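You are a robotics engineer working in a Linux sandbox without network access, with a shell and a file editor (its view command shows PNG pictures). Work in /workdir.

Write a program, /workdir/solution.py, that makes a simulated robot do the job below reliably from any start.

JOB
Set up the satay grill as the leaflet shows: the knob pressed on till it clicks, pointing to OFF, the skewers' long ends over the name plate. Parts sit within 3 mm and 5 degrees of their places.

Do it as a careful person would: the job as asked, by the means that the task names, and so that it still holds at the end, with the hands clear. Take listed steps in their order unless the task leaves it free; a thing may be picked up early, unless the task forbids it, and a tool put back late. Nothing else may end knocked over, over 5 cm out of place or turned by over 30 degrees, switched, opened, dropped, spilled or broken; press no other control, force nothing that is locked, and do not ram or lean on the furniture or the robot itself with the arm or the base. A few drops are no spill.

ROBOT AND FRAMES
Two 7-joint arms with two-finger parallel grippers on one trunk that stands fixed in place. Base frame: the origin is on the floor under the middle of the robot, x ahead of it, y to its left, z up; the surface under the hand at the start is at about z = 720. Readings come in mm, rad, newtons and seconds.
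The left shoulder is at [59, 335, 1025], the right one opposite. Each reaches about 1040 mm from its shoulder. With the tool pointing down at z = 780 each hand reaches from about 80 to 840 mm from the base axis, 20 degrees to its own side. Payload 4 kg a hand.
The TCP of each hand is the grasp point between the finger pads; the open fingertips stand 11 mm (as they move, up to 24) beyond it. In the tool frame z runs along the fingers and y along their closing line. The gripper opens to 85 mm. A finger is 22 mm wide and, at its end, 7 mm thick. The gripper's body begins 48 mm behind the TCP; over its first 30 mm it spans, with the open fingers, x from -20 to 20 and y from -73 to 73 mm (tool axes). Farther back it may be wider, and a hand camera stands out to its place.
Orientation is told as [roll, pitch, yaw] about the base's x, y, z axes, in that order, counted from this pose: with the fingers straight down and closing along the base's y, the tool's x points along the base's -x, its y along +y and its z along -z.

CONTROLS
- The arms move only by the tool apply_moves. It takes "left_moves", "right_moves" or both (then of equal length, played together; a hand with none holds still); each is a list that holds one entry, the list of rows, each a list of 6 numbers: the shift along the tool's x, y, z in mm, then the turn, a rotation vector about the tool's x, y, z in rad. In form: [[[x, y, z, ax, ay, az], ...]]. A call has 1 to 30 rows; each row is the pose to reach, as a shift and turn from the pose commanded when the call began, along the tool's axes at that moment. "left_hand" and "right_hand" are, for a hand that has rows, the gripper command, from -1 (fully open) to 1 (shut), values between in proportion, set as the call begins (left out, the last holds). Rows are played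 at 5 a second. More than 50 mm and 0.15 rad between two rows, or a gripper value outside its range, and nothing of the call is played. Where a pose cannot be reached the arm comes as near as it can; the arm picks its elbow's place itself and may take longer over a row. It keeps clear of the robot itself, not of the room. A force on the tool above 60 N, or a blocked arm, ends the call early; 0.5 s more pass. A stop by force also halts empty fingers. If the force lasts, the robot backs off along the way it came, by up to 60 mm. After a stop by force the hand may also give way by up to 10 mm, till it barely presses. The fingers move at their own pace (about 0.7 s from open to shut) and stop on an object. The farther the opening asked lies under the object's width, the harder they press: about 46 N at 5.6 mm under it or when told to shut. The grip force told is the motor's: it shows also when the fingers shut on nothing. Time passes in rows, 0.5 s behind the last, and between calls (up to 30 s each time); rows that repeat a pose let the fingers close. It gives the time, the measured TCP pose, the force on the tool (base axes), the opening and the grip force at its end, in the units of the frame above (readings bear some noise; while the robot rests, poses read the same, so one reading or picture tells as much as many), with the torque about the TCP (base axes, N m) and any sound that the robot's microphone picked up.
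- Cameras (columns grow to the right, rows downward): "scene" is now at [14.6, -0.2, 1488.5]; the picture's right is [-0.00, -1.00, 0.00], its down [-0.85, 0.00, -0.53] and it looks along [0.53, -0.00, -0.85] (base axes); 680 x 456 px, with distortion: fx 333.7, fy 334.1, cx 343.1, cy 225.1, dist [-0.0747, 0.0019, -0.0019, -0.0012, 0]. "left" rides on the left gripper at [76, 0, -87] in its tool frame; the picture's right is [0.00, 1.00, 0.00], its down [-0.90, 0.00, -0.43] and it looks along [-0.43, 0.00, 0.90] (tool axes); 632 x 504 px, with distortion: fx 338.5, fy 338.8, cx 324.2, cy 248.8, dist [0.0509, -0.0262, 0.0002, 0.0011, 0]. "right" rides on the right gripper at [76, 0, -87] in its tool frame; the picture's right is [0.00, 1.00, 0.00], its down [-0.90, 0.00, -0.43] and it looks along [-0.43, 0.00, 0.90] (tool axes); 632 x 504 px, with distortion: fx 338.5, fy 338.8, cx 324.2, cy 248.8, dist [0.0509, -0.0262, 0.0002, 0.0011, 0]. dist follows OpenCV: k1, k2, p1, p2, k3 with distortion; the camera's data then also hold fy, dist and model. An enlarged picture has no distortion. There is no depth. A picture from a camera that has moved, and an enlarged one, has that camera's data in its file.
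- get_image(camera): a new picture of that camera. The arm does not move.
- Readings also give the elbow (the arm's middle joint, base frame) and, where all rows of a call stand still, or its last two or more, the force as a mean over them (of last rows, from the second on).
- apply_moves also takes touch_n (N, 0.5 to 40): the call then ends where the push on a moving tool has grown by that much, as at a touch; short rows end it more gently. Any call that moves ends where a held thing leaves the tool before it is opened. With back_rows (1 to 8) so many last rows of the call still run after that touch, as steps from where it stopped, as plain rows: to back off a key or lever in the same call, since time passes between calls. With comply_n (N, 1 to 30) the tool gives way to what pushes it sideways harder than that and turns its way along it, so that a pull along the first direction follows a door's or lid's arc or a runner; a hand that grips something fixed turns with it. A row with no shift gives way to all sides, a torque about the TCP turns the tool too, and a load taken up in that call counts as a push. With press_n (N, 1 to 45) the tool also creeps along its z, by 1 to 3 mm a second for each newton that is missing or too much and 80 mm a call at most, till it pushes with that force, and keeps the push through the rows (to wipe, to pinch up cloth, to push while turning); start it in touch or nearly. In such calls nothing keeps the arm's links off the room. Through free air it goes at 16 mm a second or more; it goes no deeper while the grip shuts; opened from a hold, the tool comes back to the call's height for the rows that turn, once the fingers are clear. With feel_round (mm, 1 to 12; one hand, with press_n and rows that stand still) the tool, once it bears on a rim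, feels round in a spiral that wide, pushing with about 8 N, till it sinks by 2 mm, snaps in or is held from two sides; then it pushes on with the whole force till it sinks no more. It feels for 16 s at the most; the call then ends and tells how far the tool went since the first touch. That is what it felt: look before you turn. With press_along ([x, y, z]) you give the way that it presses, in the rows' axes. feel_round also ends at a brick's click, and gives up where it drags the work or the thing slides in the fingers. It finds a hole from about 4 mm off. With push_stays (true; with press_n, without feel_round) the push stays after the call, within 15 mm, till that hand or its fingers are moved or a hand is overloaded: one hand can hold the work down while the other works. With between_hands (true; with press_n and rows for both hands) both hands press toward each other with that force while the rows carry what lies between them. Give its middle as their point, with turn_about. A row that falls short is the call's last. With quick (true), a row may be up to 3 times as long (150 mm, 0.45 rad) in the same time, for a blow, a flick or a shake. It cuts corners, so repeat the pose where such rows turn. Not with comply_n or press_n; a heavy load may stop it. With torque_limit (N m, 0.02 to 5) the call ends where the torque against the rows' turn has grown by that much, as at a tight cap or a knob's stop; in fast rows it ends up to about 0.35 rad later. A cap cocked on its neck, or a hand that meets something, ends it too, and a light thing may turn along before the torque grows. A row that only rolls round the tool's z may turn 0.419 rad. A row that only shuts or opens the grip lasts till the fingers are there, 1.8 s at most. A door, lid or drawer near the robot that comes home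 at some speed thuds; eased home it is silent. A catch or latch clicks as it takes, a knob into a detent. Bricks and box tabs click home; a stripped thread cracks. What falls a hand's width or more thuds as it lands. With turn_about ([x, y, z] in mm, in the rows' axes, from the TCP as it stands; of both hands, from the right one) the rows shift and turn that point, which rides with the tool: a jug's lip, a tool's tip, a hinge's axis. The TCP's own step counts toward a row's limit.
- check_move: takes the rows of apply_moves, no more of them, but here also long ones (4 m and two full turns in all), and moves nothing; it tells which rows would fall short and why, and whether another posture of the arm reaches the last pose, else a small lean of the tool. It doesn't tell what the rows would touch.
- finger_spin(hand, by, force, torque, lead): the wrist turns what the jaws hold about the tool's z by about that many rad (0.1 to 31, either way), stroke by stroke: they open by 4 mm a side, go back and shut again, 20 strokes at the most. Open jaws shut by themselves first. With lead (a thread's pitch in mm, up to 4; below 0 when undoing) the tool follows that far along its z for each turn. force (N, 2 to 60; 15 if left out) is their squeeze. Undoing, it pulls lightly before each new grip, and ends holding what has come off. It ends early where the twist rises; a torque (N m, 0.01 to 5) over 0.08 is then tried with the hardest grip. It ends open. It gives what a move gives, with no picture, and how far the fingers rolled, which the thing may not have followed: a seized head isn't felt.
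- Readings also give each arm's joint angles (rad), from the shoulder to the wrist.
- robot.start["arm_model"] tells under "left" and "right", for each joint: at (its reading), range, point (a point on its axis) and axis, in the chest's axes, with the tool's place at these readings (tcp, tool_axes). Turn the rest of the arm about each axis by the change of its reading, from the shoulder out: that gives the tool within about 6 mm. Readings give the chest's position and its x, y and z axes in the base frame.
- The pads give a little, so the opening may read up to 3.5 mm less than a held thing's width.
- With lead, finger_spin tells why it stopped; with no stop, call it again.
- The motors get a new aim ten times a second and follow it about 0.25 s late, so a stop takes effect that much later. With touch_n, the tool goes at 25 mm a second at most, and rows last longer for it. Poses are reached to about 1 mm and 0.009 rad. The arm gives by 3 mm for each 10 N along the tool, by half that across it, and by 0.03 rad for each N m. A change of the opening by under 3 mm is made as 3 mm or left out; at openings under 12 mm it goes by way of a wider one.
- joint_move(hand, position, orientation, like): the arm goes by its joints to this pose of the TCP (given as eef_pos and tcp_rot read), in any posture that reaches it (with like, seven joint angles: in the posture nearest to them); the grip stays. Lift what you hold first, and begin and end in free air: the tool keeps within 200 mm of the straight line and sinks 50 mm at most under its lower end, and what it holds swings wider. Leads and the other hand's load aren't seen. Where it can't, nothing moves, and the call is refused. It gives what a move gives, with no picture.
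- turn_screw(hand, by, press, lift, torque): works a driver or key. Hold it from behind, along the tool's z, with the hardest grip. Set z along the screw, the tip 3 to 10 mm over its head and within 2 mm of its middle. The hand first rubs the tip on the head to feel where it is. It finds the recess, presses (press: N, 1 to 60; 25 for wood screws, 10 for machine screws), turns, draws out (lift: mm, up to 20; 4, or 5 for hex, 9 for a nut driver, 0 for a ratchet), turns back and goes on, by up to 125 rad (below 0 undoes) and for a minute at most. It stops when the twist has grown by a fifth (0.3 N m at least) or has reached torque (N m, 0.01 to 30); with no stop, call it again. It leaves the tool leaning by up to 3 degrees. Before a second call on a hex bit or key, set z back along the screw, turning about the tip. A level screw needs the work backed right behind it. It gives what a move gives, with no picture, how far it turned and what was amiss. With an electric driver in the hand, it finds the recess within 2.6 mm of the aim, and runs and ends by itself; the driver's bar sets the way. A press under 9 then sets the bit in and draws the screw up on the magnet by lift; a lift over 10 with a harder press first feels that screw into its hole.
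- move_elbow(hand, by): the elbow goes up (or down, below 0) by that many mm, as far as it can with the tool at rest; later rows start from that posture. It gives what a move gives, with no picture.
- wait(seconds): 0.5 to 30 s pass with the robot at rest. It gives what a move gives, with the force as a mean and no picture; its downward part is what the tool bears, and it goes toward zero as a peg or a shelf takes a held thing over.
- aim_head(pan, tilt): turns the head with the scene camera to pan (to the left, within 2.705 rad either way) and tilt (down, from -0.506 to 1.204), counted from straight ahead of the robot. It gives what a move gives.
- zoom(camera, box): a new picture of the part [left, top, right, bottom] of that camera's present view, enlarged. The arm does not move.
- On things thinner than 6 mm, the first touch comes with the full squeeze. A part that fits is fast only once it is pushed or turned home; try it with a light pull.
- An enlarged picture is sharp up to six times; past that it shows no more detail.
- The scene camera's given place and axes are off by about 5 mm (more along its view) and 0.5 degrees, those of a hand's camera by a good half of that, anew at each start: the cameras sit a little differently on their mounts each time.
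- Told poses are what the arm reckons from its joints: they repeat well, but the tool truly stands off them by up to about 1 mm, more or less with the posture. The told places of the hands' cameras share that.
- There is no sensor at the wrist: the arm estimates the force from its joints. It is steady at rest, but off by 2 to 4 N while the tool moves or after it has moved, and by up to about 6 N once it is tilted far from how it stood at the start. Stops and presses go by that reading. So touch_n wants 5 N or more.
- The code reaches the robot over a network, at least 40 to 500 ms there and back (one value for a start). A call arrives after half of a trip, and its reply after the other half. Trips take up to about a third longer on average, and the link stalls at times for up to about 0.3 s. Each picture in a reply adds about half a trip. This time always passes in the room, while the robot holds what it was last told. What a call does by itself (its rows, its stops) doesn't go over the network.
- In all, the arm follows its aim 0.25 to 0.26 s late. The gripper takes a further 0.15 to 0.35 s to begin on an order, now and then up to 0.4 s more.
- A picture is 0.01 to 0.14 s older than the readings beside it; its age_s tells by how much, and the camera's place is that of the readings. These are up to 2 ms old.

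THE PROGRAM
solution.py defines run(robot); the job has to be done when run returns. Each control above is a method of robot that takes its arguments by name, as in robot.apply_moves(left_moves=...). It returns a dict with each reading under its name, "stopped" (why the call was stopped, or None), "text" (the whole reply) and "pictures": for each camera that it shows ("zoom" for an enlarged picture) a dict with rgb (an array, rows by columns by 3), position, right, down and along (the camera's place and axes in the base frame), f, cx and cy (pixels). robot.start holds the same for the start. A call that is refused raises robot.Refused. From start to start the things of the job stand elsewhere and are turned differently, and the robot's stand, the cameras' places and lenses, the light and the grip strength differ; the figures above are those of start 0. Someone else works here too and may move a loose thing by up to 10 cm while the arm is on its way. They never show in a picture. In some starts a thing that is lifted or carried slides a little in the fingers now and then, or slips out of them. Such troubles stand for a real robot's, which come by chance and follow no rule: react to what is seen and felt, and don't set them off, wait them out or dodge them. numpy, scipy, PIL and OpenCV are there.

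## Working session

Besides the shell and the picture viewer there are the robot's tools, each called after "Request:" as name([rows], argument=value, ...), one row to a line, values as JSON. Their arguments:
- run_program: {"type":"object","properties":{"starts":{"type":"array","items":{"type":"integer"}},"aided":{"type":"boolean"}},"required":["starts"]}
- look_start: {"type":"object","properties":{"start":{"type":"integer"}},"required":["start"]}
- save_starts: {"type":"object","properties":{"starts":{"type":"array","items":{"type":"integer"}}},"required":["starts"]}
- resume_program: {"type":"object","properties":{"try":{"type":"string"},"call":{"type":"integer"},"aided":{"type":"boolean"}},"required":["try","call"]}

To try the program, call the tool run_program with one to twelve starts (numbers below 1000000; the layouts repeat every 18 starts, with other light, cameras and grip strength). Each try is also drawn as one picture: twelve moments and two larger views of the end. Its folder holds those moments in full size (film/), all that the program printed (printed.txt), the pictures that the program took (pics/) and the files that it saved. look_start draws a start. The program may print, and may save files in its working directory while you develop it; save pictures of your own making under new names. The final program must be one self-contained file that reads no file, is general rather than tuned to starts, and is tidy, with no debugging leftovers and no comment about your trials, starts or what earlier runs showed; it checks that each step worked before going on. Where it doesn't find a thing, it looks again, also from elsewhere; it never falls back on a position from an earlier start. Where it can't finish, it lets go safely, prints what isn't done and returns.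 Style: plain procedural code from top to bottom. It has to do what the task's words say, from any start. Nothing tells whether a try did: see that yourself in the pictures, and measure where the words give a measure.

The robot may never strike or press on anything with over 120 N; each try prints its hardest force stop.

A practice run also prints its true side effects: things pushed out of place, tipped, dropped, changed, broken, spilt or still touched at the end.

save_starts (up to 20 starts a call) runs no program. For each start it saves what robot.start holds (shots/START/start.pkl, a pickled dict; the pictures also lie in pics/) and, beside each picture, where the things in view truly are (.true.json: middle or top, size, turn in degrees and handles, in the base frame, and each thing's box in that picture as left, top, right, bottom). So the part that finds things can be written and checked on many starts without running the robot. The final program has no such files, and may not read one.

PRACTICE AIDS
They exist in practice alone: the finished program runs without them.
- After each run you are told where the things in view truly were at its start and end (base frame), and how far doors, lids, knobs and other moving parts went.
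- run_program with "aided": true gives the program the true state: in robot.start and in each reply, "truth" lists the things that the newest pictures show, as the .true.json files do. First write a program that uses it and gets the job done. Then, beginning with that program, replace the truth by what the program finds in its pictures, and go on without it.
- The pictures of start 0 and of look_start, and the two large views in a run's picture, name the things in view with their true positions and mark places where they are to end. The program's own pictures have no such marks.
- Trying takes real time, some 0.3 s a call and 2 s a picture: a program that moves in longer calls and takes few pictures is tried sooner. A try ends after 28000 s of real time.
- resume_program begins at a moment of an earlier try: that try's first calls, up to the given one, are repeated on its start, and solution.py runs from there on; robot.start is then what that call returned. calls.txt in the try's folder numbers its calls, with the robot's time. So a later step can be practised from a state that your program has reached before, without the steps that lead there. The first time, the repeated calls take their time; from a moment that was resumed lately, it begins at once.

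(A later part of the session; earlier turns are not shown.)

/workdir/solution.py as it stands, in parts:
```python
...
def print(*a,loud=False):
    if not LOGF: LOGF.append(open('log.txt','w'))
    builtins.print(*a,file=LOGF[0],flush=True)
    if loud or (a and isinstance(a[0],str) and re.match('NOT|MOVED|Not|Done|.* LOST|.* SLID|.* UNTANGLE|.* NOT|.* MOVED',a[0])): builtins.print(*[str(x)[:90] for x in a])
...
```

```bash
cd /workdir; cat dev/p5_motion.py dev/p6_calib.py
```

```text
# ---------------------------------------------------------------- moving the arms

WORLD = {}
DOWN = np.diag([-1.0, 1, -1])
CAMERA_PLACE = np.array([76.0, 0, -87])
CAMERA_AXIS = unit([-0.43, 0, 0.90])
OPEN = 85
MOTOR_STEP = np.r_[1, 1, 1, np.radians([0.5, 0.5, 0.5])]


def ask(control, **arguments):
    reply = getattr(WORLD['robot'], control)(**arguments)
    WORLD['readings'].update(reply)
    WORLD['snapped'] |= bool(re.search('heard.*(snap|click)', reply['text']))
    return reply


def reading(hand, name):
    return np.array(WORLD['readings'][f'{hand}_{name}'], float)


def tool_pose(hand):
    return frame(reading(hand, 'eef_pos'), Rotation.from_euler('xyz', reading(hand, 'tcp_rot')).as_matrix() @ DOWN)


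def gripper(opening):
    return hand_shape(int(round(float(opening))))


def measure_arms(start):
    """Each arm's joints and shoulder, the distance from TCP to wrist, and how near and far the wrist gets from the shoulder."""
    chest = frame(start['chest position'], np.transpose(start['chest axes']))
    arms = {}
    for hand, arm in start['arm_model'].items():
        points = carry(chest, [*arm['point'], arm['tcp']])
        upper, fore, tool = np.linalg.norm(np.diff(points[1::2], axis=0), axis=1)
        arms[hand] = dict(points=points, axes=unit(arm['axis']) @ chest[:3, :3].T, at=np.array(arm['at']), limits=np.transpose(arm['range']),
                          tcp=chest @ frame(arm['tcp'], np.transpose(arm['tool_axes'])), shoulder=np.r_[points[0, :2], points[1, 2]],
                          tool=tool, upper=upper, fore=fore, fold=abs(upper + fore * np.exp(1j * arm['range'][3][1])))
    return arms


def wrist_offset(hand, pose):
    arm = WORLD['arms'][hand]
    return carry(pose, (0, 0, -arm['tool'])) - arm['shoulder']


def spare_reach(hand, pose):
    arm, distance = WORLD['arms'][hand], np.linalg.norm(wrist_offset(hand, pose))
    return min(arm['upper'] + arm['fore'] - distance, distance - arm['fold'])


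def wrist_strain(hand, pose):
    """A cost for tool poses in which, with the elbow up, the wrist is nearly straight or bent sideways, and so may flip over."""
    arm, offset = WORLD['arms'][hand], wrist_offset(hand, pose)
    distance, outward = np.linalg.norm(offset), unit(offset * (1, 1, 0))
    cosine = (arm['fore'] ** 2 + distance ** 2 - arm['upper'] ** 2) / (2 * arm['fore'] * distance)
    slope = np.arccos(np.clip(cosine, -1, 1)) - np.arcsin(offset[2] / distance)
    down = -pose[:3, 2] @ (outward * np.sin(slope) + (0, 0, np.cos(slope)))
    aside = abs(np.cross(outward, pose[:3, 2])[2])
    return 50 * max(0, 0.3 - down) + 20 * max(0, aside - max(down, 0.25))


def arm_at(hand, joints):
    """The tool's pose and the elbow's distance from the wall, and how each of them changes (m, rad) with the joints."""
    arm, moved, points, axes = WORLD['arms'][hand], np.eye(4), [], []
    for point, axis, angle in zip(arm['points'], arm['axes'], joints - arm['at']):
        points.append(carry(moved, point))
        axes.append(moved[:3, :3] @ axis)
        spin = cv2.Rodrigues(axis * angle)[0]
        moved = moved @ frame(point - spin @ point, spin)
    tool = moved @ arm['tcp']
    room = carry(inverse(WORLD['bench']), points[3])[1] - WALL
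    room_rates = np.cross(axes, (points[3] - points) / 1000) @ WORLD['bench'][:3, 1] * (np.arange(7) < 3)
    return tool, room, np.c_[np.cross(axes, (tool[:3, 3] - points) / 1000), axes].T, room_rates


def postures(hand, poses, guided):
    """The joint angles along the poses, each with the elbow's room. By itself the arm moves as little as it can;
    guided, it also keeps its upper arm and forearm untwisted and its elbow off the wall."""
    joints, result = reading(hand, 'joint angles'), []
    for pose in poses:
        for _ in range(3):
            tool, room, rates, room_rates = arm_at(hand, joints)
            weights = np.r_[[1] * 6, [0.02] * 7, guided * np.array([0.01, 0.01, 0.005 * max(0, 160 - room)])]
            rows = np.r_[rates, np.eye(7), np.eye(7)[[2, 4]], [room_rates]]
            wanted = np.r_[difference(pose, tool) / np.repeat([1000, 1], 3), [0] * 7, -joints[[2, 4]], (160 - room) / 1000]
            joints = joints + np.linalg.lstsq(rows * weights[:, None], wanted * weights, rcond=None)[0]
        result.append((joints, room))
    return result


def awkward(hand, joints, room):
    """Whether the elbow is near the wall, the wrist nearly straight, the arm twisted or the last joint at its end."""
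    twisted = np.abs(joints[[2, 4]]).max() > 1.1
    return room < 100 or abs(joints[5]) < 0.2 or twisted or abs(joints[6]) > WORLD['arms'][hand]['limits'][1, 6] - 0.1


def tangled(hand, joints, room):
    """Whether the elbow is at the wall, the wrist has flipped over or the last joint is past its end."""
    return room < 75 or (abs(joints[4]) > 1.6 and joints[5] < 0) or abs(joints[6]) > WORLD['arms'][hand]['limits'][1, 6]


def coordinates(hand, pose, near=0):
    """A tool pose as place, yaw and lean (rad), and the wrist's twist from the middle of its range."""
    up = -pose[:3, 2]
    lean = unit([-up[1], up[0], 0]) * np.arccos(np.clip(up[2], -1, 1))
    upright = Rotation.from_rotvec(-lean).as_matrix() @ pose[:3, :3] @ DOWN
    x, y = wrist_offset(hand, pose)[:2]
    middle = np.arctan2(y, x) + np.pi
    twist = (np.radians(heading(upright)) - middle - near + np.pi) % (2 * np.pi) - np.pi + near
    return np.r_[pose[:3, 3], middle + twist, lean[:2]], np.degrees(twist)


def aim(hand):
    """The pose last asked of the tool."""
    return WORLD['aims'][hand]


def present_coordinates(hand):
    last_joint = reading(hand, 'joint angles')[6]
    return coordinates(hand, aim(hand), last_joint if hand == 'right' else -last_joint)[0]


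def pose_at(point):
    return frame(point[:3], (Rotation.from_rotvec([*point[4:], 0]) * Rotation.from_rotvec([0, 0, point[3]])).as_matrix() @ DOWN)


def play(hand, poses, opening=None, **options):
    """Run the tool through the poses, one a row; ends early if the robot stops or falls short."""
    if opening is not None:
        options[f'{hand}_hand'] = float(np.clip(1 - 2 * opening / OPEN, -1, 1))
    for first in range(0, len(poses), 30):
        batch = poses[first:first + 30]
        steps = [inverse(aim(hand)) @ pose for pose in batch]
        rows = [np.r_[step[:3, 3], Rotation.from_matrix(step[:3, :3]).as_rotvec()].tolist() for step in steps]
        reply = ask('apply_moves', **{f'{hand}_moves': [rows]}, **options)
        miss = np.abs(difference(batch[-1], tool_pose(hand)) / MOTOR_STEP).max()
        WORLD['aims'][hand] = tool_pose(hand) if reply['stopped'] or miss > 3 else batch[-1]
        if reply['stopped'] or miss > 10:
            break
    return reply


def gliding(hand, points, pace):
    """Rows through the points (see coordinates), easing in and out at each; pace is in mm a row."""
    poses, here = [], present_coordinates(hand)
    for there in points:
        rows = max(np.linalg.norm(there[:3] - here[:3]) / pace, np.linalg.norm(there[3:] - here[3:]) / 0.14)
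        count = int(np.ceil(rows)) + 2
        speeds = np.minimum(np.minimum(np.arange(count) + 1, np.arange(count)[::-1] + 0.5) / 2, 1)
        poses += [pose_at(here + part * (there - here)) for part in np.cumsum(speeds) / speeds.sum()]
        here = there
    return poses + poses[-1:] * 2


def straight(start, end, pace):
    """Rows from one pose to another nearby."""
    step = difference(end, start)
    count = int(np.ceil(np.linalg.norm(step * (1, 1, 1, 150, 150, 150)) / pace + 1e-6))
    return [nudged(start, step * k / count) for k in range(1, count + 1)]


def creep(hand, poses, pace=3, force=9):
    """Move slowly through the poses, ending at a touch; tells whether the way was free."""
    rows = [row for a, b in zip([aim(hand)] + poses, poses) for row in straight(a, b, pace)]
    return not play(hand, rows + rows[-1:] * 2, touch_n=force)['stopped']


def settle(hand, pose):
    """Creep to the pose and take up the whole motor steps by which the tool misses it; tells whether the way was free."""
    for _ in range(3):
        if not creep(hand, [pose], 5, 12):
            return False
        miss = difference(pose, tool_pose(hand)) / MOTOR_STEP
        if np.abs(miss).max() <= 0.6:
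            break
        WORLD['aims'][hand] = nudged(pose, -np.round(miss) * (np.abs(miss) > 0.6) * MOTOR_STEP)
    return True


def set_opening(hand, opening):
    play(hand, [aim(hand)] * 5, opening)


def obstacles(but=None):
    """Everything that stands on the bench, as shapes with poses."""
    return [(SHAPES['bench'], WORLD['bench'])] + things(but)


def things(but=None):
    """The grill, the parts, and a hand that waits in the way of the other."""
    parts = [(part['model'], part['pose']) for part in WORLD['parts'] if part is not but and part['pose'] is not None]
    hands = [(gripper(reading(hand, 'grip_width')), tool_pose(hand)) for hand in WORLD['waiting']]
    return [(SHAPES['grill'], WORLD['grill'])] + parts + hands


def route(hand, goal, opening, load=None):
    """The lowest clear way to a tool pose: up, across (turning evenly, late or early) and down."""
    here, there = present_coordinates(hand), coordinates(hand, goal)[0]
    around = obstacles(load)

    def gap_at(point):
        pose = pose_at(point)
        gap = clearance(gripper(opening), pose, around)
        if load:
            gap = min(gap, clearance(SHAPES[load['kind']], pose @ load['held'], around))
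        return min(gap, spare_reach(hand, pose) + 12)

    def gap_along(a, b, enough):
        least = 25
        for part in np.linspace(0, 1, 2 + int(np.linalg.norm((b - a) * (1, 1, 1, 130, 200, 200)) / 22)):
            least = min(least, gap_at(a + part * (b - a)))
            if least < enough:
                break
        return least

    wanted = min(16, gap_at(here) - 1, gap_at(there) - 1)
    if gap_along(here, there, wanted) >= max(wanted, 5):
        return [there]
    middle = carry(WORLD['bench'], (-130, 0, 0))
    best, best_gap = None, -np.inf
    for level in max(here[2], there[2]) + np.array([0, 15, 30, 50, 75, 105, 140]):
        over_here, over_there = np.r_[here[:2], level, here[3:]], np.r_[there[:2], level, there[3:]]
        ends = min(gap_along(here, over_here, -np.inf), gap_along(over_there, there, -np.inf)) - wanted + 16
        late, early = np.r_[(over_here[:3] + over_there[:3]) / 2, here[3:]], np.r_[(over_here[:3] + over_there[:3]) / 2, there[3:]]
        inward = [np.r_[middle[0], late[1], level, point[3:]] for point in (here, there)]
        for between in ([], [late], [early], inward):
            way = [over_here, *between, over_there]
            gap = ends
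            for a, b in zip(way, way[1:]):
                gap = min(gap, gap_along(a, b, best_gap))
            if gap > best_gap + 0.5:
                best, best_gap = way + [there], gap
            if best_gap >= 15:
                break
        if best_gap >= 15:
            break
    return [point for point, last in zip(best, [here] + best) if np.abs(point - last).max() > 0.01]


def move_joints(hand, pose, joints):
    angles = Rotation.from_matrix(pose[:3, :3] @ DOWN).as_euler('xyz')
    reply = ask('joint_move', hand=hand, position=pose[:3, 3].tolist(), orientation=angles.tolist(), like=list(map(float, joints)))
    WORLD['aims'][hand] = tool_pose(hand)
    return reply


def untangle(hand):
    """Lift the tool and bring the arm back to a plain posture high over the bench."""
    play(hand, straight(aim(hand), shifted(aim(hand), (0, 0, max(1000 - aim(hand)[2, 3], 5))), 25))
    move_joints(hand, frame((450, 250 if hand == 'left' else -250, 1060), turn('z', 180) @ DOWN), (0, 0.2, 0, 1.5, 0, 1.4, 0))


def guide(hand, poses):
    """Run the tool through the poses by short joint moves, in postures of the program's own choice; tells whether the way was free."""
    poses = poses + poses[-1:] * 8
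    last = reading(hand, 'joint angles')
    for k, (joints, _) in enumerate(postures(hand, poses, True)):
        if np.linalg.norm(joints - last) > 0.28 or k == len(poses) - 1:
            try:
                reply = move_joints(hand, poses[k], joints)
            except WORLD['robot'].Refused:
                reply = play(hand, straight(aim(hand), poses[k], 20))
            last = joints
            if reply['stopped']:
                return False
    return True


def travel(hand, goal, opening=None, load=None, then=()):
    """Bring the tool to a pose through free air, ready to go on through further ones; tells whether it got there."""
    def way():
        return gliding(hand, route(hand, goal, max(reading(hand, 'grip_width'), opening or 0), load), 30 if load else 45)

    for fell_short in (False, True):
        poses = way()
        if fell_short or any(awkward(hand, *posture) for posture in postures(hand, poses + list(then), False)):
            if any(tangled(hand, *posture) for posture in postures(hand, poses, True)):
                note('UNTANGLE', None, hand)
                untangle(hand)
                poses = way()
            if not guide(hand, poses):
                return False
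            poses = straight(aim(hand), goal, 12) + [goal] * 3
        if play(hand, poses, opening)['stopped']:
            return False
        miss = difference(goal, tool_pose(hand))
        if np.linalg.norm(miss[:3]) < 8 and np.linalg.norm(miss[3:]) < 0.06:
            return True
    return False


def park(hand):
    """Take the hand up and aside, out of the way of the head's camera and the other arm."""
    side = 1 if hand == 'left' else -1
    pose = frame((330, 25 + side * 325, 1000), turn('z', side * 90) @ DOWN)
    if WORLD['grill'] is None:
        return not play(hand, gliding(hand, [coordinates(hand, pose)[0]], 45))['stopped']
    return travel(hand, pose, OPEN)


def look(hand):
    """A picture from the hand's camera, with the hand itself marked as in the way."""
    view = make_view(ask('get_image', camera=hand)['pictures'][hand], WORLD['mounts'][hand], WORLD['gains'][hand])
    view.update(tool=tool_pose(hand), opening=reading(hand, 'grip_width'))
    view['blockers'] = [(gripper(view['opening']), view['tool'])]
    return view


def viewpoint(hand, target, distance, axes):
    """A reachable, clear tool pose near the given orientation from which the camera looks at the target."""
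    inward = np.cross((0, 0, 1), WORLD['arms'][hand]['shoulder'] - target)
    best, best_cost = None, np.inf
    for farther in (0, 30, 60, 100):
        for lean in (0, 8, -8, 16, -16, 24, -24, 32, 42):
            leaning = turn(inward, lean) @ axes
            pose = frame(target - leaning @ (CAMERA_PLACE + (distance + farther) * CAMERA_AXIS), leaning)
            cost = farther / 3 + abs(lean) + 10 * max(0, 15 - spare_reach(hand, pose)) + wrist_strain(hand, pose)
            if cost < best_cost:
                cost += 10 * max(0, 16 - clearance(gripper(OPEN), pose, obstacles()))
                if cost < best_cost:
                    best, best_cost = pose, cost
    return best


def look_at(hand, target, distance, axes):
    travel(hand, viewpoint(hand, target, distance, axes), OPEN)
    return look(hand)


# ---------------------------------------------------------------- the grill's place and the cameras' mounts

def levelled(pose, height):
    return frame([*pose[:2, 3], height], turn('z', heading(pose)))


def spot_grill(view, middle, within, others=()):
    """The pose of the grill near a place, if the view shows it."""
    poses = spread_over(grid(middle, within, 8), turned('grill', 0, 30))
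    likely, pose = search([view], [open_area(view, others)], 'grill', poses, others)[0]
    note('spot', None, likely, pose)
    return levelled(pose, middle[2]) if likely > 0.2 else None


def find_grill():
    """Look round with the head till it sees the grill."""
    for pan, tilt in ((0, 1.0), (0.4, 0.85), (-0.4, 0.85)):
        ask('aim_head', pan=pan, tilt=tilt)
        view = make_view(ask('get_image', camera='scene')['pictures']['scene'])
        WORLD['grill'] = WORLD['bench'] = spot_grill(view, carry(frame(axes=turn('z', np.degrees(pan))), (650, 0, BOARD_LEVEL)), 360)
        if WORLD['grill'] is not None:
            return True
    return False


def fit_mount(sightings, grill, height_doubt):
    """The camera's mount and the level grill's pose that explain where the camera saw the grill from its told poses."""
    def unpack(x):
        return nudged(np.eye(4), x[:6]), nudged(grill, np.r_[x[6:9], 0, 0, x[9]])

    def misfit(x):
        mount, pose = unpack(x)
        misses = [difference(told @ mount @ seen, pose) / np.repeat([0.5, 0.0012], 3) for told, seen in sightings]
        return np.concatenate(misses + [x / np.r_[[2.5] * 3, [0.005] * 3, 20, 20, height_doubt, 0.05]])

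    return unpack(least_squares(misfit, np.zeros(10), loss='soft_l1', f_scale=2).x)


def calibrate(hand):
    """Look at the grill from several places and sides, to learn its pose, how the hand's camera sits and how bright its pictures are.
    The pictures tell heights least well, so the table's given height counts where they bear it out."""
    side, model, sightings, levels = (1 if hand == 'left' else -1), SHAPES['grill'], [], []
    for yaw, pitch, x, y in ((135, 25, 0, 0), (90, 0, 0, 60), (180, 0, -40, 140), (180, 25, -40, -60), (270, 0, 0, 0),
                             (225, 20, 0, 0), (180, 10, 0, -100), (120, 10, 0, -60)):
        axes = WORLD['grill'][:3, :3] @ turn('z', side * yaw) @ turn('y', pitch) @ DOWN
        view = look_at(hand, carry(WORLD['grill'], (x, side * y - 20, 70)), 290, axes)
        levels.append(np.median(view['rgb'].mean(-1)))
        pose = WORLD['grill'] if sightings else spot_grill(view, WORLD['grill'][:3, 3], 120)
        if pose is not None:
            pose = align([view], model, align([view], model, pose, (5, 5, 2.5, 0.3, 0.3, 0.7)), (1.5, 1.5, 1.5, 0.4, 0.4, 0.4))
            note('sight', None, agreement([view], model, pose), pose)
            if agreement([view], model, pose)[0] > 0.45:
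                sightings.append((view['told'], inverse(view['pose']) @ pose))
                mount, WORLD['grill'] = fit_mount(sightings, levelled(pose, WORLD['grill'][2, 3]), 3)
        if len(sightings) == 5:
            break
    if len(sightings) < 3:
        return False
    if abs(WORLD['grill'][2, 3] - BOARD_LEVEL) < 5:
        mount, WORLD['grill'] = fit_mount(sightings, levelled(WORLD['grill'], BOARD_LEVEL), 0.1)
    WORLD['mounts'][hand], WORLD['gains'][hand], WORLD['bench'] = mount, np.clip(USUAL_BRIGHTNESS / np.median(levels), 0.7, 1.6), WORLD['grill']
    note('cal', None, hand)
    return True


def grill_in(view, part, pose):
    """The grill's pose as this view has it, with the part at the given pose; a shifted grill takes its fitted parts along."""
    model, doubt, around = SHAPES['grill'], (1.2, 1.2, 0.5, 0.05, 0.05, 0.25), [(SHAPES[part['kind']], pose)] + things(part)[1:]
    grill = align([view], model, WORLD['grill'], doubt, around)
    if agreement([view], model, grill, around)[0] < 0.33:
        found = spot_grill(view, WORLD['grill'][:3, 3], 120, around[:1])
        grill = WORLD['grill'] if found is None else align([view], model, found, doubt, around[:1])
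    if np.linalg.norm(grill[:3, 3] - WORLD['grill'][:3, 3]) > 3:
        note('GRILL MOVED', part, difference(grill, WORLD['grill']))
        for other in WORLD['parts']:
            if other['fitted'] and other is not part:
                other['pose'] = grill @ inverse(WORLD['grill']) @ other['pose']
        WORLD['grill'] = grill
    note('grill', part, view, grill, around)
    return grill
```

```bash
cd /workdir; cat dev/p7_plan.py
```

```text
# ---------------------------------------------------------------- planning grasps

# width: between the pads; floor: the fingertips' lowest level; brim: how far aside the part itself lies under that level;
# spots: places along x, with their costs; round: any roll about x holds; distance: from which the part is looked at;
# sure: the likeness that a sighting needs; stations: heights over its seat to check at; entry: the way down from the last
# station, as (shift along the grill's x, height, degrees of roll about the grill's y); weights: how much it counts that
# the part seems off its seat, along and about its own axes.
KINDS = dict(
    liner=dict(hand='right', width=12, floor=6, brim=10, spots={0: 0, 20: 6, -20: 6}, round=False, distance=220, sure=0.5,
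               stations=(78,), entry=[(0, 20, 0)]),
    burner=dict(hand='right', width=16, floor=-7, spots={20: 0, 0: 4, 40: 5, -20: 12}, round=True, distance=230, sure=0.38,
                stations=(60, 20), entry=[(0, 15, 0)], weights=(1, 1, 0.8, 0.7, 1, 1)),
    tent=dict(hand='right', width=6, floor=18.5, spots={0: 0}, round=False, distance=190, sure=0.38,
              stations=(42,), entry=[(2, 40, -10), (2, 32, -10), (-0.6, 21, -10), (-0.4, 12, -10), (0, 4, 0)]),
    rail=dict(hand='right', width=10, floor=4, spots={0: 0, 25: 8, -25: 8, 70: 30, -70: 30}, round=False, distance=230, sure=0.33,
              stations=(22,), entry=[(0, 16, 0)], weights=(0.7, 0.7, 0.7, 0.5, 1, 1)),
    knob=dict(hand='right', width=12, floor=14.5, brim=13, spots={0: 0}, round=False, distance=170, sure=0.33,
              stations=(20,), entry=[(0, 15, 0)]),
    skewer=dict(hand='left', width=3.5, floor=-6, spots={83: 0, 95: 6}, round=True, distance=210, sure=0.4,
                stations=(24,), entry=[(0, 14, 0)], weights=(1, 1, 0.5, 0, 1, 1)))

# How a long part that has fallen over is taken by an end: the places along x, the height of the grip's middle,
# how far the fingertips go past that, and the width between the pads.
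ENDS = dict(rail=dict(spots=(-129.5, 129.5), middle=3.85, depth=2.5, width=7.7),
            burner=dict(spots=(-110, 90), middle=0, depth=5, width=16))


def parts_list():
    """The parts in the leaflet's order, each with its seat in the grill's frame."""
    across, back = turn('z', -90), turn('z', 180)
    seats = ([('liner', frame((0, 0, 20), across)), ('burner', frame((0, 0, 50), across))]
             + [('tent', frame((0, y, 58), across)) for y in (84, 0, -84)]
             + [('rail', frame((x, 0, 85), across)) for x in (62, -62)]
             + [('knob', frame((-60, -172.2, 80.5)))]
             + [('skewer', frame((0, y, 102), back)) for y in (-95, -57, -19, 19, 57, 95)])
    return [dict(KINDS[kind], kind=kind, model=SHAPES[kind], seat=seat, pose=None, held=None, fast=False, fitted=False) for kind, seat in seats]


def twins(kind, pose):
    """The poses in which the part looks and fits the same."""
    return [pose, pose @ frame(axes=turn('z', 180))] if kind in SYMMETRIC else [pose]


def grip_pose(kind, spot, side, lean, roll):
    """The tool's pose in the part's frame: its camera towards side * x, leaning about the closing line, rolled about x."""
    about = KINDS[kind]
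    axes = turn('y', lean) @ turn('z', 90 + 90 * side) @ DOWN
    centre = 0 if about['round'] else about['floor'] + 6
    tips = (spot, 0, about['floor'] - centre + np.abs(np.sin(np.radians([lean, roll]))) @ (7, about.get('brim', 0)))
    return frame((0, 0, centre), turn('x', roll)) @ frame(tips, axes) @ frame((0, 0, -fingertip(about['width'])))


def strain(hand, pose, rise):
    """A cost for tool poses near the end of the arm's reach or the wrist's range."""
    spare = min(spare_reach(hand, near) for near in (pose, shifted(pose, (0, 0, rise)), pose @ frame((0, 0, -rise))))
    twist = abs(coordinates(hand, pose)[1])
    reaching = 0.5 * max(0, 30 - spare) + 20 * max(0, 10 - spare)
    return reaching + 0.04 * twist + 0.4 * max(0, twist - 135) + 3 * max(0, twist - 160) + wrist_strain(hand, pose)


def crowding(gap):
    return 1.5 * max(0, 5 - gap) + 30 * max(0, 1.5 - gap)


def clearest(options, width, around):
    """Of the options (cost, tool's pose to take, grip, part's pose at the end) the cheapest that leaves the hand room, or None."""
    best, best_cost = None, 150
    for cost, take, grip, end in sorted(options, key=lambda option: option[0]):
        if cost >= best_cost:
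            break
        for margin in (11, 7):
            opening = width + margin
            total = cost + (11 - margin) + crowding(min(clearance(gripper(opening), take @ frame((0, 0, -back)), around) for back in (0, 12)))
            if total < best_cost:
                total += crowding(clearance(gripper(width + 8), end @ grip, around))
            if total < best_cost:
                best, best_cost = dict(take=take, grip=grip, end=end, width=width, opening=opening, cost=total), total
    return best


def plan_grasp(part):
    """The best way to take the part so that it can be set into its seat, or None."""
    kind, hand = part['kind'], part['hand']
    if kind in ENDS and abs(roll_of(part['pose'])) > 56 and not WORLD['waiting']:
        return None
    options = []
    for spot, side, lean, roll in itertools.product(part['spots'], (1, -1), (0, 10, -10, 20, -20, 30, -30), (0, 8, -8, 16, -16, 24, -24)):
        take = part['pose'] @ grip_pose(kind, spot, side, lean, roll)
        grip = grip_pose(kind, spot, side, lean, roll if part['round'] else 0)
        cost = part['spots'][spot] + 0.5 * abs(lean) + (0.3 if part['round'] else 0.8) * abs(roll) + strain(hand, take, 40)
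        cost += {'burner': 10, 'knob': 15, 'skewer': 60}.get(kind, 0) * (side != (-1 if kind == 'skewer' else 1))
        for end in twins(kind, WORLD['grill'] @ part['seat']):
            options.append((cost + strain(hand, end @ grip, part['stations'][0]), take, grip, end))
    plan = clearest(options, part['width'], obstacles(part))
    return plan and dict(plan, seat=inverse(WORLD['grill']) @ plan['end'])


def plan_raising(part):
    """The best way for the left hand to take a fallen part by its nearer end, or None. Its 'way' lists the part's poses
    as it is drawn clear of its neighbours, raised about its far end and partly righted."""
    kind, about, pose, around = part['kind'], ENDS[part['kind']], part['pose'], obstacles(part)
    end = np.sign(pose[1, 0])
    spot, foot = [np.array([about['spots'][int(sign > 0)], 0, about['middle']]) for sign in (end, -end)]
    roll = roll_of(pose) if part['round'] else np.copysign(90, roll_of(pose))

    def raised(aside, share, righting=0.5):
        place = carry(pose, foot) + aside * WORLD['grill'][:3, 0] + (0, 0, 10 - 6 * share)
        axes = turn('z', heading(pose)) @ turn('y', -40 * end * share) @ turn('x', roll * (1 - righting * share ** 2))
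        return frame(place, axes) @ frame(-foot)

    def room(aside):
        return min(9, *[clearance(part['model'], shifted(raised(aside, share), (0, 0, 8)), around) for share in (0, 0.5, 1)]) - 0.1 * abs(aside)

    aside, plans = max(range(0 if part['round'] else -30, 31, 5), key=room), []
    for righting in (0.2, 0.35, 0.5, 0.65, 0.8):
        way, options = [raised(0, 0)] + [raised(aside, share, righting) for share in np.linspace(0, 1, 9)], []
        taking = min(strain('right', way[-1] @ grip_pose(kind, 0, side, lean, 0), 40) for side in (1, -1) for lean in (0, 30, -30))
        for (lean, inset), slant in itertools.product(((15, 0), (30, 3), (40, 6)), (0, 11, -11, 22, -22)):
            tips = frame((-end * inset, 0, 7 * np.sin(np.radians(lean)) - about['depth']), turn('y', end * lean) @ turn('z', 90 - 90 * end) @ DOWN)
            take, grip = [frame(spot, turn('x', by - roll)) @ tips @ frame((0, 0, -fingertip(about['width']))) for by in (slant, slant * part['round'])]
            cost = 0.3 * abs(lean - 30) + 0.5 * abs(slant) + 40 * abs(righting - 0.5) + taking
            options.append((cost + strain('left', pose @ take, 40) + strain('left', way[-1] @ grip, 0), pose @ take, grip, way[-1]))
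        plan = clearest(options, about['width'], around)
        plans += [dict(plan, way=way)] if plan else []
    return min(plans, key=lambda plan: plan['cost'], default=None)


def sits(part, grill, slack):
    """Whether the part is in its seat, within the slack in mm and 1.6 times as many degrees."""
    misses = np.array([difference(inverse(end) @ part['pose'], np.eye(4)) for end in twins(part['kind'], grill @ part['seat'])])
    misses *= part.get('weights', 1)
    return any(np.linalg.norm(miss[:3]) < slack and np.linalg.norm(miss[3:]) < np.radians(1.6 * slack) for miss in misses)


# ---------------------------------------------------------------- finding the parts

# Where each hand looks to see its share of the bench: the tool's yaw, and the place in the bench's frame.
SURVEY = dict(left=[(180, -170, 300), (135, -120, 200)], right=[(180, -190, 0), (180, -190, -320), (110, -120, -320)])


def table_area(view):
    """1 for the pixels that look at the table rather than past its front edge."""
    height, width = view['rgb'].shape[:2]
    camera = inverse(WORLD['bench']) @ view['pose']
    rays = np.dstack([*np.meshgrid(range(width), range(height)), np.ones((height, width))]) @ np.linalg.inv(view['lens']).T @ camera[:3, :3].T
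    x = camera[0, 3] + rays[..., 0] * camera[2, 3] / np.maximum(-rays[..., 2], 1e-6)
    return np.float32(x > TABLE[0][0] - 5)


def plausible(kind, pose):
    """Whether the part can lie so: not sunk into the bench, and on the board if it has rolled over."""
    middle = carry(inverse(WORLD['bench']) @ pose, SHAPES[kind]['box'].mean(0))
    on_board = all(low < at < high for at, (low, high) in zip(middle[:2], BOARD))
    return (on_board or abs(roll_of(pose)) < 25) and distances(SHAPES['bench'], WORLD['bench'], carry(pose, SHAPES[kind]['hull'])).min() > -7


def on_bench(views, kind, others, middle, within, count=1):
    """The best fits of parts that stand about a place on the bench, beside the other things, or else lie there fallen."""
    masks, fits = [open_area(view, others) * table_area(view) for view in views], []
    for guise in (kind, 'fallen_' + kind, 'leaning_' + kind):
        if guise in SHAPES and sum(likely > KINDS[kind]['sure'] for likely, _ in fits) < count:
            level, leaning = [painted(views, masks, guise, WORLD['bench'] @ poses(guise, middle, within)) for poses in (lying, tipped)]
            poses = spread_over(level[:, :3, 3], turned(guise))
            poses = np.r_[poses, leaning] if guise == kind else poses[poses[:, 2, 3] > WORLD['bench'][2, 3]]
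            fits += [(likely, pose) for likely, pose in search(views, masks, guise, poses, others, count)
                     if plausible(kind, pose) and (abs(roll_of(pose)) < 25 or likely > 0.85 * KINDS[kind]['sure'])]
    return apart(kind, fits, others, count)


def survey(hand):
    """Look over the bench for this hand's parts whose place is unknown; tells whether all were found."""
    for swing in (0, 25, -25):
        views = [look_at(hand, carry(WORLD['bench'], (x, y, 10)), 390, WORLD['bench'][:3, :3] @ turn('z', yaw + swing) @ turn('y', 20) @ DOWN)
                 for yaw, x, y in SURVEY[hand]]
        for kind, about in KINDS.items():
            missing = [part for part in WORLD['parts'] if part['kind'] == kind and part['hand'] == hand and part['pose'] is None]
            fits = on_bench(views, kind, things(), (0, 0, 0), 520, len(missing)) if missing else []
            note('survey', None, kind, fits)
            poses = [pose for likely, pose in fits if likely > 0.6 * about['sure']]
            for part, pose in zip(missing, sorted(poses, key=lambda pose: pose[0, 3])):
                part['pose'] = pose
        if all(part['pose'] is not None for part in WORLD['parts'] if part['hand'] == hand):
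            return True
    return False


def in_grill(pose):
    x, y = carry(inverse(WORLD['grill']), pose[:3, 3])[:2]
    return abs(x) < 75 and -210 < y < 140


def find(views, part):
    """The part's best fit, as (likeness, pose): where it was, on the bench round about, or askew in the grill."""
    kind, pose, others = part['kind'], part['pose'], things(part)
    masks = [open_area(view, [(model, where) for model, where in others if model is part['model']]) for view in views]
    fits = best_fits(views, kind, [pose] if in_grill(pose) else [], [pose], others)
    if in_grill(pose):
        fits += search(views, masks, kind, spread_over(grid(pose[:3, 3], 24, 4), turned(kind, heading(pose), 12)), others)
    if not in_grill(pose) or not any(likely > part['sure'] for likely, _ in fits):
        fits += on_bench(views, kind, others, carry(inverse(WORLD['bench']), pose[:3, 3]), 130)
    if not any(likely > part['sure'] for likely, _ in fits):
        places = np.concatenate([grid([*pose[:2, 3], WORLD['grill'][2, 3] + z], 72, 6) for z in part['seat'][2, 3] + np.array([0, 10, 25])])
        fits += search(views, masks, kind, painted(views, masks, kind, spread_over(places, turned(kind))), others)
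    return max(fits, key=lambda fit: fit[0], default=(0, pose))


def close_look(part, swing):
    """A picture of the part with the hand turned as for taking it, or swung from there toward the wrist's middle.
    A seated rail is always looked at aslant, since end on its edges run into those of the grill's lip."""
    hand, in_seat = part['hand'], sits(part, WORLD['grill'], 6)
    plan, swing = None if in_seat else plan_grasp(part), swing + 35 * (in_seat and part['kind'] == 'rail')
    pose = plan['take'] if plan else pose_at(present_coordinates(hand) * (1, 1, 1, 1, 0, 0))
    axes = turn('z', -np.copysign(swing, coordinates(hand, pose)[1])) @ pose[:3, :3]
    return look_at(hand, carry(part['pose'], part['model']['box'].mean(0)), part['distance'], axes)


def inspect(part, need):
    """Look at the part from up to three sides; gives the view that shows it with the needed share of a sure likeness, or None.
    A part that none of them shows even faintly loses its pose."""
    views, part['likeness'] = [], 0
    for swing in (0, 35, 70) if part['pose'] is not None else ():
        views = views[-1:] + [close_look(part, swing)]
        likely, pose = find(views, part)
        note('found', part, views[-1], pose, likely)
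        if likely > 0.6 * part['sure']:
            as_expected = np.linalg.norm(pose[:3, 3] - part['pose'][:3, 3]) < 25 and angle_between(pose[:3, 2], (0, 0, 1)) < 4
            part.update(pose=pose, likeness=likely)
            if likely > need * part['sure'] and (as_expected or len(views) > 1):
                return views[-1]
    if not part['likeness']:
        part['pose'] = None
    return None


def locate(part):
    """Look for the part where it was, then all over the bench, then again where it showed best; gives a view of it, or None."""
    view = inspect(part, 1)
    if view is None:
        glimpse, likely, part['pose'] = part['pose'], part['likeness'], None
        survey(part['hand'])
        view = inspect(part, 1)
        if view is None:
            part['pose'] = glimpse if likely > part['likeness'] else part['pose']
            view = inspect(part, 0.7)
    return view
```

```bash
cd /workdir; cat dev/p8_flow.py; cat dev/x_debug.py; cat dev/x_drop4.py; cat dev/r0.py
```

```text
# ---------------------------------------------------------------- picking up and setting down

HOVER = 42


def grips(hand):
    return reading(hand, 'grip_width') > 1.4


def release(hand, width):
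    """Open the fingers a little and draw them out along their own line."""
    set_opening(hand, width + 9)
    creep(hand, [aim(hand) @ frame((0, 0, -HOVER))], 6, 15)


def let_go(part):
    part['held'] = None
    release(part['hand'], part['width'])


def follow_hold(part, view):
    """Learn from the picture how the part lies in the fingers now, unmoved or slid down; tells whether it is seen there."""
    if not grips(part['hand']):
        note('LOST', part)
        return False
    model, others, last = part['model'], things(part), view['tool'] @ part['held']
    roll = 2 if part['kind'] == 'burner' else 0.1
    if part['kind'] == 'skewer':
        fits = [align([view], model, last, (0.3, 0.7, 0.3, roll, 0.2, 0.3), others)]
    else:
        fits = [refine([view], model, last, (0.6, 0.6, 0.8, roll, 0.6, 0.2), others),
                align([view], model, shifted(last, (0, 0, -5)), (0.6, 0.7, 4, roll, 0.6, 0.2), others),
                align([view], model, shifted(last, (0, 0, -3)), (1.5, 0.7, 4, roll, 3, 0.2), others)]
    scores = [agreement([view], model, pose, others)[0] - 0.04 * (k > 0) for k, pose in enumerate(fits)]
    note('held', part, view, fits[np.argmax(scores)], scores)
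    if max(scores) > 0.2:
        part['held'] = inverse(view['tool']) @ fits[np.argmax(scores)]
    return max(scores) > 0.2


def pick(part, plan, attempt):
    """Close the fingers on the part, if a last look shows it unmoved and they get down far enough; tells whether they hold it.
    Later attempts are less strict in both."""
    hand, grip, others = part['hand'], inverse(part['pose']) @ plan['take'], things(part)
    set_opening(hand, plan['opening'])
    if not travel(hand, plan['take'] @ frame((0, 0, -HOVER)), plan['opening'], then=[plan['take']]):
        return False
    view = look(hand)
    pose = align([view], part['model'], part['pose'], (1, 1, 0.4, 0.2, 0.2, 0.3), others)
    note('hover', part, view, pose, likeness([view], part['kind'], pose, others))
    if likeness([view], part['kind'], pose, others) < (0.65 - 0.1 * attempt) * part['likeness']:
        note('MOVED at hover', part)
        return False
    take = pose @ grip
    if settle(hand, take @ frame((0, 0, -24))):
        creep(hand, [take], 4)
    off = (inverse(take) @ tool_pose(hand))[:3, 3]
    if off[2] > -3 - 0.8 * attempt:
        set_opening(hand, 0)
        if grips(hand) and abs(reading(hand, 'grip_width') - plan['width']) < 2.5:
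            part.update(pose=pose, held=inverse(plan['grip'] @ frame(off * (1, 0, 1))), seat=plan.get('seat', part['seat']))
            return True
        set_opening(hand, plan['opening'])
    note('NOT gripped', part, off)
    creep(hand, [aim(hand) @ frame((0, 0, -HOVER))], 6, 15)
    return False


def over_seat(part, grill, shift, height, roll):
    """The tool's pose for the held part over its seat."""
    seat = part['seat']
    return grill @ frame(seat[:3, 3] + (shift, 0, height), turn('y', roll) @ seat[:3, :3]) @ inverse(part['held'])


def hold_over(part, grill, height):
    """Bring the held part over its seat and look at both; gives the grill's pose, or None if something is amiss."""
    hand = part['hand']
    for _ in range(3):
        goal = over_seat(part, grill, 0, height, 0)
        if np.linalg.norm(difference(goal, aim(hand)) * np.repeat([1, 150], 3)) < 60:
            creep(hand, [goal], 5)
        elif not travel(hand, goal, load=part):
            return None
        view = look(hand)
        if not follow_hold(part, view):
            return None
        before, grill = grill, grill_in(view, part, view['tool'] @ part['held'])
        if np.linalg.norm(grill[:3, 3] - before[:3, 3]) < 5:
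            return grill
    return None


def press_home(hand):
    """Push the knob down its shaft, ever harder, till it is heard to snap on."""
    for force in (20, 32, 45):
        if not WORLD['snapped']:
            play(hand, [aim(hand)] * 10, press_n=force, press_along=(-aim(hand)[2, :3]).tolist())
    if not WORLD['snapped']:
        start = aim(hand)
        rows = straight(start, shifted(start, (0, 0, -16)), 2)
        play(hand, rows + rows[-1:] * 4 + rows[::-2] + [start])


def deliver(part):
    """Lift the held part, carry it over its seat and lower it in; tells whether it can be let go of where it is.
    A part that has slid to the fingertips as it was lifted is not carried."""
    hand, grill, gripped = part['hand'], WORLD['grill'], part['held']
    if not creep(hand, [shifted(aim(hand), (0, 0, HOVER))], 5, 12):
        part['fast'] = grips(hand) and sits(part, grill, 4)
        note('NOT lifted', part)
        return False
    if not follow_hold(part, look(hand)) or np.linalg.norm((part['held'] - gripped)[:3, 3]) > 7:
        return False
    for attempt in range(4):
        for height in part['stations'][-1 if attempt else 0:]:
            grill = hold_over(part, grill, height)
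            if grill is None:
                return False
        way = [over_seat(part, grill, *point) for point in part['entry'] + [(0, -0.5, 0)]]
        WORLD['snapped'] = False
        if settle(hand, way[0]):
            creep(hand, way[1:])
        rest = tool_pose(hand)[2, 3] - way[-1][2, 3] - 0.5
        note('down', part, inverse(grill @ part['seat']) @ tool_pose(hand) @ part['held'])
        if not grips(hand):
            return False
        if rest < (4 if part['kind'] == 'knob' else 2.5):
            if part['kind'] == 'knob':
                press_home(hand)
                part['fast'] = WORLD['snapped']
            part['pose'] = grill @ part['seat']
            return True
        creep(hand, [pose for pose in way[:0:-1] if pose[2, 3] > aim(hand)[2, 3]] + way[:1], 5, 15)
    return False


def set_down(part):
    """Lower the part till it touches, if possible where it was taken from; a lost part is reckoned to lie below the hand."""
    hand = part['hand']
    if grips(hand):
        above = shifted(part['pose'] @ inverse(part['held']), (0, 0, HOVER))
        if np.linalg.norm(above[:2, 3] - aim(hand)[:2, 3]) > 5:
            travel(hand, above, load=part)
    if grips(hand):
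        creep(hand, [shifted(aim(hand), (0, 0, WORLD['bench'][2, 3] - 25 - (aim(hand) @ part['held'])[2, 3]))], 4)
    part['pose'] = tool_pose(hand) @ part['held']
    if not grips(hand):
        part['pose'][2, 3] = WORLD['grill'][2, 3] + (part['seat'][2, 3] if in_grill(part['pose']) else RESTING_HEIGHT.get(part['kind'], 0))


def take_over(part):
    """Look at the part that the left hand has raised and take it with the right; tells whether that holds it."""
    view = close_look(part, 0)
    pose = align([view], part['model'], part['pose'], (2, 4, 2.5, 3, 2, 2), things(part))
    part['likeness'] = likeness([view], part['kind'], pose, things(part))
    note('offered', part, view, pose, part['likeness'], part['pose'])
    if part['likeness'] < 0.5 * part['sure']:
        return False
    part['pose'] = pose
    plan = plan_grasp(part)
    note('plan', part, plan)
    return plan is not None and pick(part, plan, 1.5)


def pick_fallen(part, attempt):
    """Take a part that lies on its side with the help of the left hand; tells whether the right hand holds it."""
    plan, taken = plan_raising(part), False
    note('plan', part, plan)
    if plan is None or not park('right'):
        return False
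    part['hand'] = 'left'
    if pick(part, plan, attempt):
        way = [aim('left')] + [pose @ inverse(part['held']) for pose in plan['way']]
        lay, raised = part['pose'], creep('left', way[1:], 5, 15) and grips('left')
        part.update(hand='right', held=None, pose=plan['way'][-1])
        WORLD['waiting'] = ['left']
        taken = raised and take_over(part)
        if not taken:
            park('right')
            creep('left', [pose for pose in way[::-1] if pose[2, 3] < aim('left')[2, 3] + 1], 5, 15)
            part['pose'] = lay
        release('left', plan['width'])
    part['hand'], WORLD['waiting'] = 'right', ['right']
    park('left')
    WORLD['waiting'] = []
    if taken:
        part['pose'] = shifted(plan['way'][1], (0, 0, -10)) @ frame(axes=turn('x', -roll_of(plan['way'][1])))
    return taken


def seated(part, view, slack):
    """Whether the view shows the part in its seat; a knob has to be fast on its shaft."""
    if part['kind'] == 'knob':
        return part['fast'] and sits(part, grill_in(view, part, part['pose']), 4)
    return in_grill(part['pose']) and sits(part, grill_in(view, part, part['pose']), slack)


def fit_part(part):
    """Bring one part to its seat, checking with the camera after each go; tells whether it sits."""
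    for attempt in range(7):
        view = locate(part)
        if view is None:
            return False
        note('located', part, inverse(WORLD['grill'] @ part['seat']) @ part['pose'])
        if seated(part, view, min(3, 1.9 + 0.3 * attempt)):
            return True
        plan = plan_grasp(part)
        note('plan', part, plan)
        if attempt == 6 or (plan is None and part['kind'] not in ENDS):
            return False
        if pick(part, plan, attempt) if plan else pick_fallen(part, attempt):
            if not deliver(part):
                set_down(part)
            let_go(part)
    return False


# ---------------------------------------------------------------- the job

def set_up_grill():
    """Do the leaflet's steps in their order; gives what went wrong, or None."""
    if not (park('right') and park('left')):
        return 'an arm could not get out of the way'
    if not find_grill():
        return 'the grill was not found'
    for hand, other in (('left', 'right'), ('right', 'left')):
        if not (park(other) and calibrate(hand)):
            return f'the {hand} hand got no clear sight of the grill'
        survey(hand)
    busy = 'right'
    for part in WORLD['parts']:
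        if part['hand'] != busy and not park(busy):
            return f'the {busy} arm could not get out of the way'
        busy, part['fitted'] = part['hand'], fit_part(part)
        if not part['fitted']:
            return f"a {part['kind']} could not be fitted"
    view = look_at(busy, carry(WORLD['grill'], (-20, 0, 100)), 260, WORLD['grill'][:3, :3] @ turn('z', 180) @ turn('y', 15) @ DOWN)
    for part in WORLD['parts']:
        if part['kind'] == 'skewer':
            part['pose'] = find([view], part)[1]
            note('final', part, inverse(WORLD['grill'] @ part['seat']) @ part['pose'])
            part['fitted'] = seated(part, view, 2.3) or fit_part(part)
    return None if all(part['fitted'] for part in WORLD['parts']) else 'a skewer has left its place'


def run(robot):
    WORLD.update(robot=robot, readings=dict(robot.start), arms=measure_arms(robot.start), parts=parts_list(),
                 grill=None, bench=None, snapped=False, waiting=[],
                 mounts=dict(left=np.eye(4), right=np.eye(4)), gains=dict(left=1, right=1))
    WORLD['aims'] = {hand: tool_pose(hand) for hand in ('left', 'right')}
    try:
        trouble = set_up_grill()
    except robot.Refused as refusal:
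        trouble = f'the robot refused a move ({refusal})'
    for part in WORLD['parts']:
        if part['held'] is not None:
            set_down(part)
            let_go(part)
    for hand in ('left', 'right'):
        park(hand)
    if trouble:
        print(f'Not done: {trouble}. Still to fit:', ', '.join(part['kind'] for part in WORLD['parts'] if not part['fitted']))
    else:
        print('Done: the grill is set up as the leaflet shows.')

import pickle,time
LOG=[]
import builtins
LOGF=[]
def print(*a,loud=False):
    if not LOGF: LOGF.append(open('log.txt','w'))
    builtins.print(*a,file=LOGF[0],flush=True)
    if loud or (a and isinstance(a[0],str) and re.match('NOT|MOVED|Not|Done|.* LOST|.* SLID|.* UNTANGLE|.* NOT|.* MOVED',a[0])): builtins.print(*[str(x)[:90] for x in a])
NAMES={'drip liner':'liner','burner tube':'burner','flame tent':'tent','notched rail':'rail','grill knob':'knob','satay skewer':'skewer','grill body':'grill'}
_ask=ask
def ask(control,**a):
    r=_ask(control,**a)
    extra=[l for l in r['text'].split('\n') if not l.startswith(('t:','left_','right_','chest','head pan','left joints','right joints'))]
    if control=='apply_moves':
        h='left' if 'left_moves' in a else 'right'
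        print(f"   [{r['t']:.1f}] {h} n={len(a[h+'_moves'][0])} { {k:(round(v,2) if isinstance(v,float) else v) for k,v in a.items() if not k.endswith('moves')} } pos",r[h+'_eef_pos'],'rot',r[h+'_tcp_rot'],'F',r[h+'_wrist_force'],'w',r[h+'_grip_width'],r[h+'_grasp_force'],'elb',r[h+'_elbow'][1],'q',np.round(r[h+'_joint angles'],2),extra or '')
    elif control=='joint_move': h=a['hand'];print(f"   [{r['t']:.1f}] joint_move",h,np.round(a['position'],1),r[h+'_eef_pos'],'like',np.round(a['like'],2),np.round(r[h+'_joint angles'],2),r[h+'_elbow'],extra)
    elif control not in('get_image','zoom'): print('   ',control,a,extra)
    for l in extra:
        if re.search('leant|blocked|thud',l): print('NOTE',r.get('t'),l)
    if r.get('pictures'):
        for c,p in r['pictures'].items():
            LOG.append(dict(p,cam=a.get('camera',c),st={k:v for k,v in WORLD['readings'].items() if k not in('pictures','text','truth','arm_model')},truth=r.get('truth'),tag='',
              parts=[{k:v for k,v in q.items() if k!='model'} for q in WORLD['parts']],grill=WORLD.get('grill'),mounts=dict(WORLD['mounts'])))
    return r
def truth_pose(t,tiltdir=0):
    k=NAMES[t['name']];off=dict(liner=(0,0,-9),burner=(-.5,0,3),tent=(0,0,-16),rail=(0,0,-13),knob=(0,0,-14),skewer=(-19.4,0,0),grill=(0,40,-49))[k]
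    return frame(t['centre'],turn([np.cos(tiltdir),np.sin(tiltdir),0],0 if k=='skewer' else t['tilt'])@turn('z',t['yaw']+dict(skewer=-90,grill=90,knob=90).get(k,0)))@frame(off)
def truths(kind):
    T=WORLD['readings'].get('truth') or []
    if isinstance(T,dict): T=T['things']
    return [t for t in T if NAMES.get(t['name'])==kind]
def fmt(p): return f"{p[:3,3].round(1)} yaw {heading(p):.2f} tilt {angle_between(p[:3,2],(0,0,1)):.1f}"
def fd(d): return f"{d[:3].round(2)} {np.degrees(d[3:]).round(2)}"
def local(p,o): return difference(inverse(o)@p,np.eye(4))
def near_truth(kind,p):
    c=carry(p,SHAPES[kind]['box'].mean(0));ts=truths(kind)
    if not ts: return ''
    t=min(ts,key=lambda t:np.linalg.norm(t['centre']-c));return f"est-truth {(c-t['centre']).round(1)} truth {t['centre']} {t['yaw']} {t['tilt']}"
def note(what,part,*a):
    kind=part['kind'] if part else ''
    if LOG and what in('hover','held','grill','found','offered'):
        LOG[-1]['tag']+=f' {kind} {what}';LOG[-1].setdefault('fits',{})[what]=(kind,a[1],[i for i,p in enumerate(WORLD['parts']) if p['seat'] is part['seat']][0])
    head=f"{kind} {what} #{len(LOG)-1}"
    if what=='cal': print(head,a[0],fmt(WORLD['grill']),fd(difference(WORLD['mounts'][a[0]],np.eye(4))))
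    elif what in('spot','sight'): print(head,np.round(a[0],2),fmt(a[1]))
    elif what=='survey':
        for l,p in a[1]: print(head,a[0],round(l,2),fmt(inverse(WORLD['grill'])@p),near_truth(a[0],p))
    elif what=='found':
        d=local(a[1],part['pose']);print(head,round(a[2],2),fd(d),near_truth(kind,a[1]))
        if a[2]<part['sure']: print(kind+' unsure',len(LOG)-1,round(a[2],2))
    elif what=='offered': print(head,round(a[2],2),fd(local(a[1],a[3])),near_truth(kind,a[1]),loud=True)
    elif what=='hover': print(head,fd(local(a[1],part['pose'])),round(a[2],2),round(a[2]/part['likeness'],2),near_truth(kind,a[1]))
    elif what=='held':
        d=local(a[1],a[0]['tool']@part['held'])
        if np.linalg.norm(d[:3])>2.5 or np.linalg.norm(d[3:])>.05: print(kind+' SLID',len(LOG)-1,fd(d))
        print(head,fd(d),np.round(a[2],2),near_truth(kind,a[1]))
    elif what=='grill': print(head,fd(local(a[1],WORLD['grill'])),np.round(agreement([a[0]],SHAPES['grill'],a[1],a[2]),2))
    elif what in('located','final'): print('==',head,fd(local(a[0],np.eye(4))),'cpu',round(time.process_time()-T0[0],1))
    elif what in('down','pressed'): print(head,fd(local(a[0],np.eye(4))))
    elif what=='plan': print(head,a[0] and (round(a[0]['cost'],1),fd(difference(a[0]['take'],frame(axes=DOWN))),a[0]['opening']))
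    else: print(head,*a)
T0=[0]
_run=run
def run(robot):
    np.set_printoptions(suppress=True,linewidth=200);T0[0]=time.process_time()
    try: _run(robot)
    finally: pickle.dump(LOG,open('log.pkl','wb'))

def set_up_grill():
    park('right');park('left');find_grill();calibrate('left');survey('left');park('left');calibrate('right');survey('right')
    rng=np.random.default_rng(int(abs(WORLD['robot'].start['left_eef_pos'][0])*10)+2)
    global travel
    plain=travel;todo={}
    def travel(hand,goal,opening=None,load=None,then=()):
        if load is None or id(load) not in todo: return plain(hand,goal,opening,load,then)
        share=todo.pop(id(load));poses=gliding(hand,route(hand,goal,reading(hand,'grip_width'),load),30)
        d=np.cumsum([0]+[np.linalg.norm((b-a)[:2,3]) for a,b in zip(poses,poses[1:])]);k=max(int(np.searchsorted(d,share*d[-1]))-2,1)
        play(hand,poses[:k]);play(hand,poses[k:k+4],load['width']+7);set_opening(hand,0)
        print('DROPPED',load['kind'],round(share,2),len(LOG),carry(inverse(WORLD['grill']),(aim(hand)@load['held'])[:3,3]).round(),loud=True)
        return False
    busy='right'
    for i,part in enumerate(WORLD['parts'][:10]):
        if part['hand']!=busy: park(busy);busy=part['hand']
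        if i in (0,2,3,4,7,8,9) and rng.random()<0.75: todo[id(part)]=rng.uniform(0.3,0.95)
        part['fitted']=fit_part(part)
        if not part['fitted']:
            print('FAILED',part['kind'],len(LOG),loud=True)
            if i<2: break
    return 'test'
exec(open('/workdir/dev/s1.py').read().split("if __name__")[0]);load('p6_calib','p7_plan','p8_flow')
def note(*a): pass
def world(p):
    WORLD.update(waiting=[],grill=p['grill'],bench=p['grill'],parts=[dict(q,model=SHAPES[q['kind']]) for q in p['parts']])
```

```bash
cd /workdir; cp -r dev dev_bak6; sh b_final.sh; wc -l solution.py; grep -n "note" solution.py; python3 -m pyflakes solution.py 2>&1 | head; python3 - <<'E'
import ast,re
src=open('solution.py').read()
t=ast.parse(src)
names=[n.name for n in t.body if isinstance(n,ast.FunctionDef)]+[x.id for n in t.body if isinstance(n,ast.Assign) for x in n.targets if isinstance(x,ast.Name)]
print([n for n in names if len(re.findall(r'\b'+n+r'\b',src))<2])
print(max(map(len,src.split('\n'))))
E
cat b_dev.sh b_x.sh
```

```text
1671 solution.py
python3.13: No module named pyflakes
[]
165
cd /workdir; cat dev/p0_head.py dev/p1_solid.py dev/p2_shapes.py dev/p3_edge.py dev/p4_search.py dev/p5_motion.py dev/p6_calib.py dev/p7_plan.py dev/p8_flow.py dev/x_debug.py > solution.py; python3 -m py_compile solution.py
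cd /workdir; cat dev/p0_head.py dev/p1_solid.py dev/p2_shapes.py dev/p3_edge.py dev/p4_search.py dev/p5_motion.py dev/p6_calib.py dev/p7_plan.py dev/p8_flow.py dev/x_debug.py dev/$1.py > solution.py; python3 -m py_compile solution.py
```

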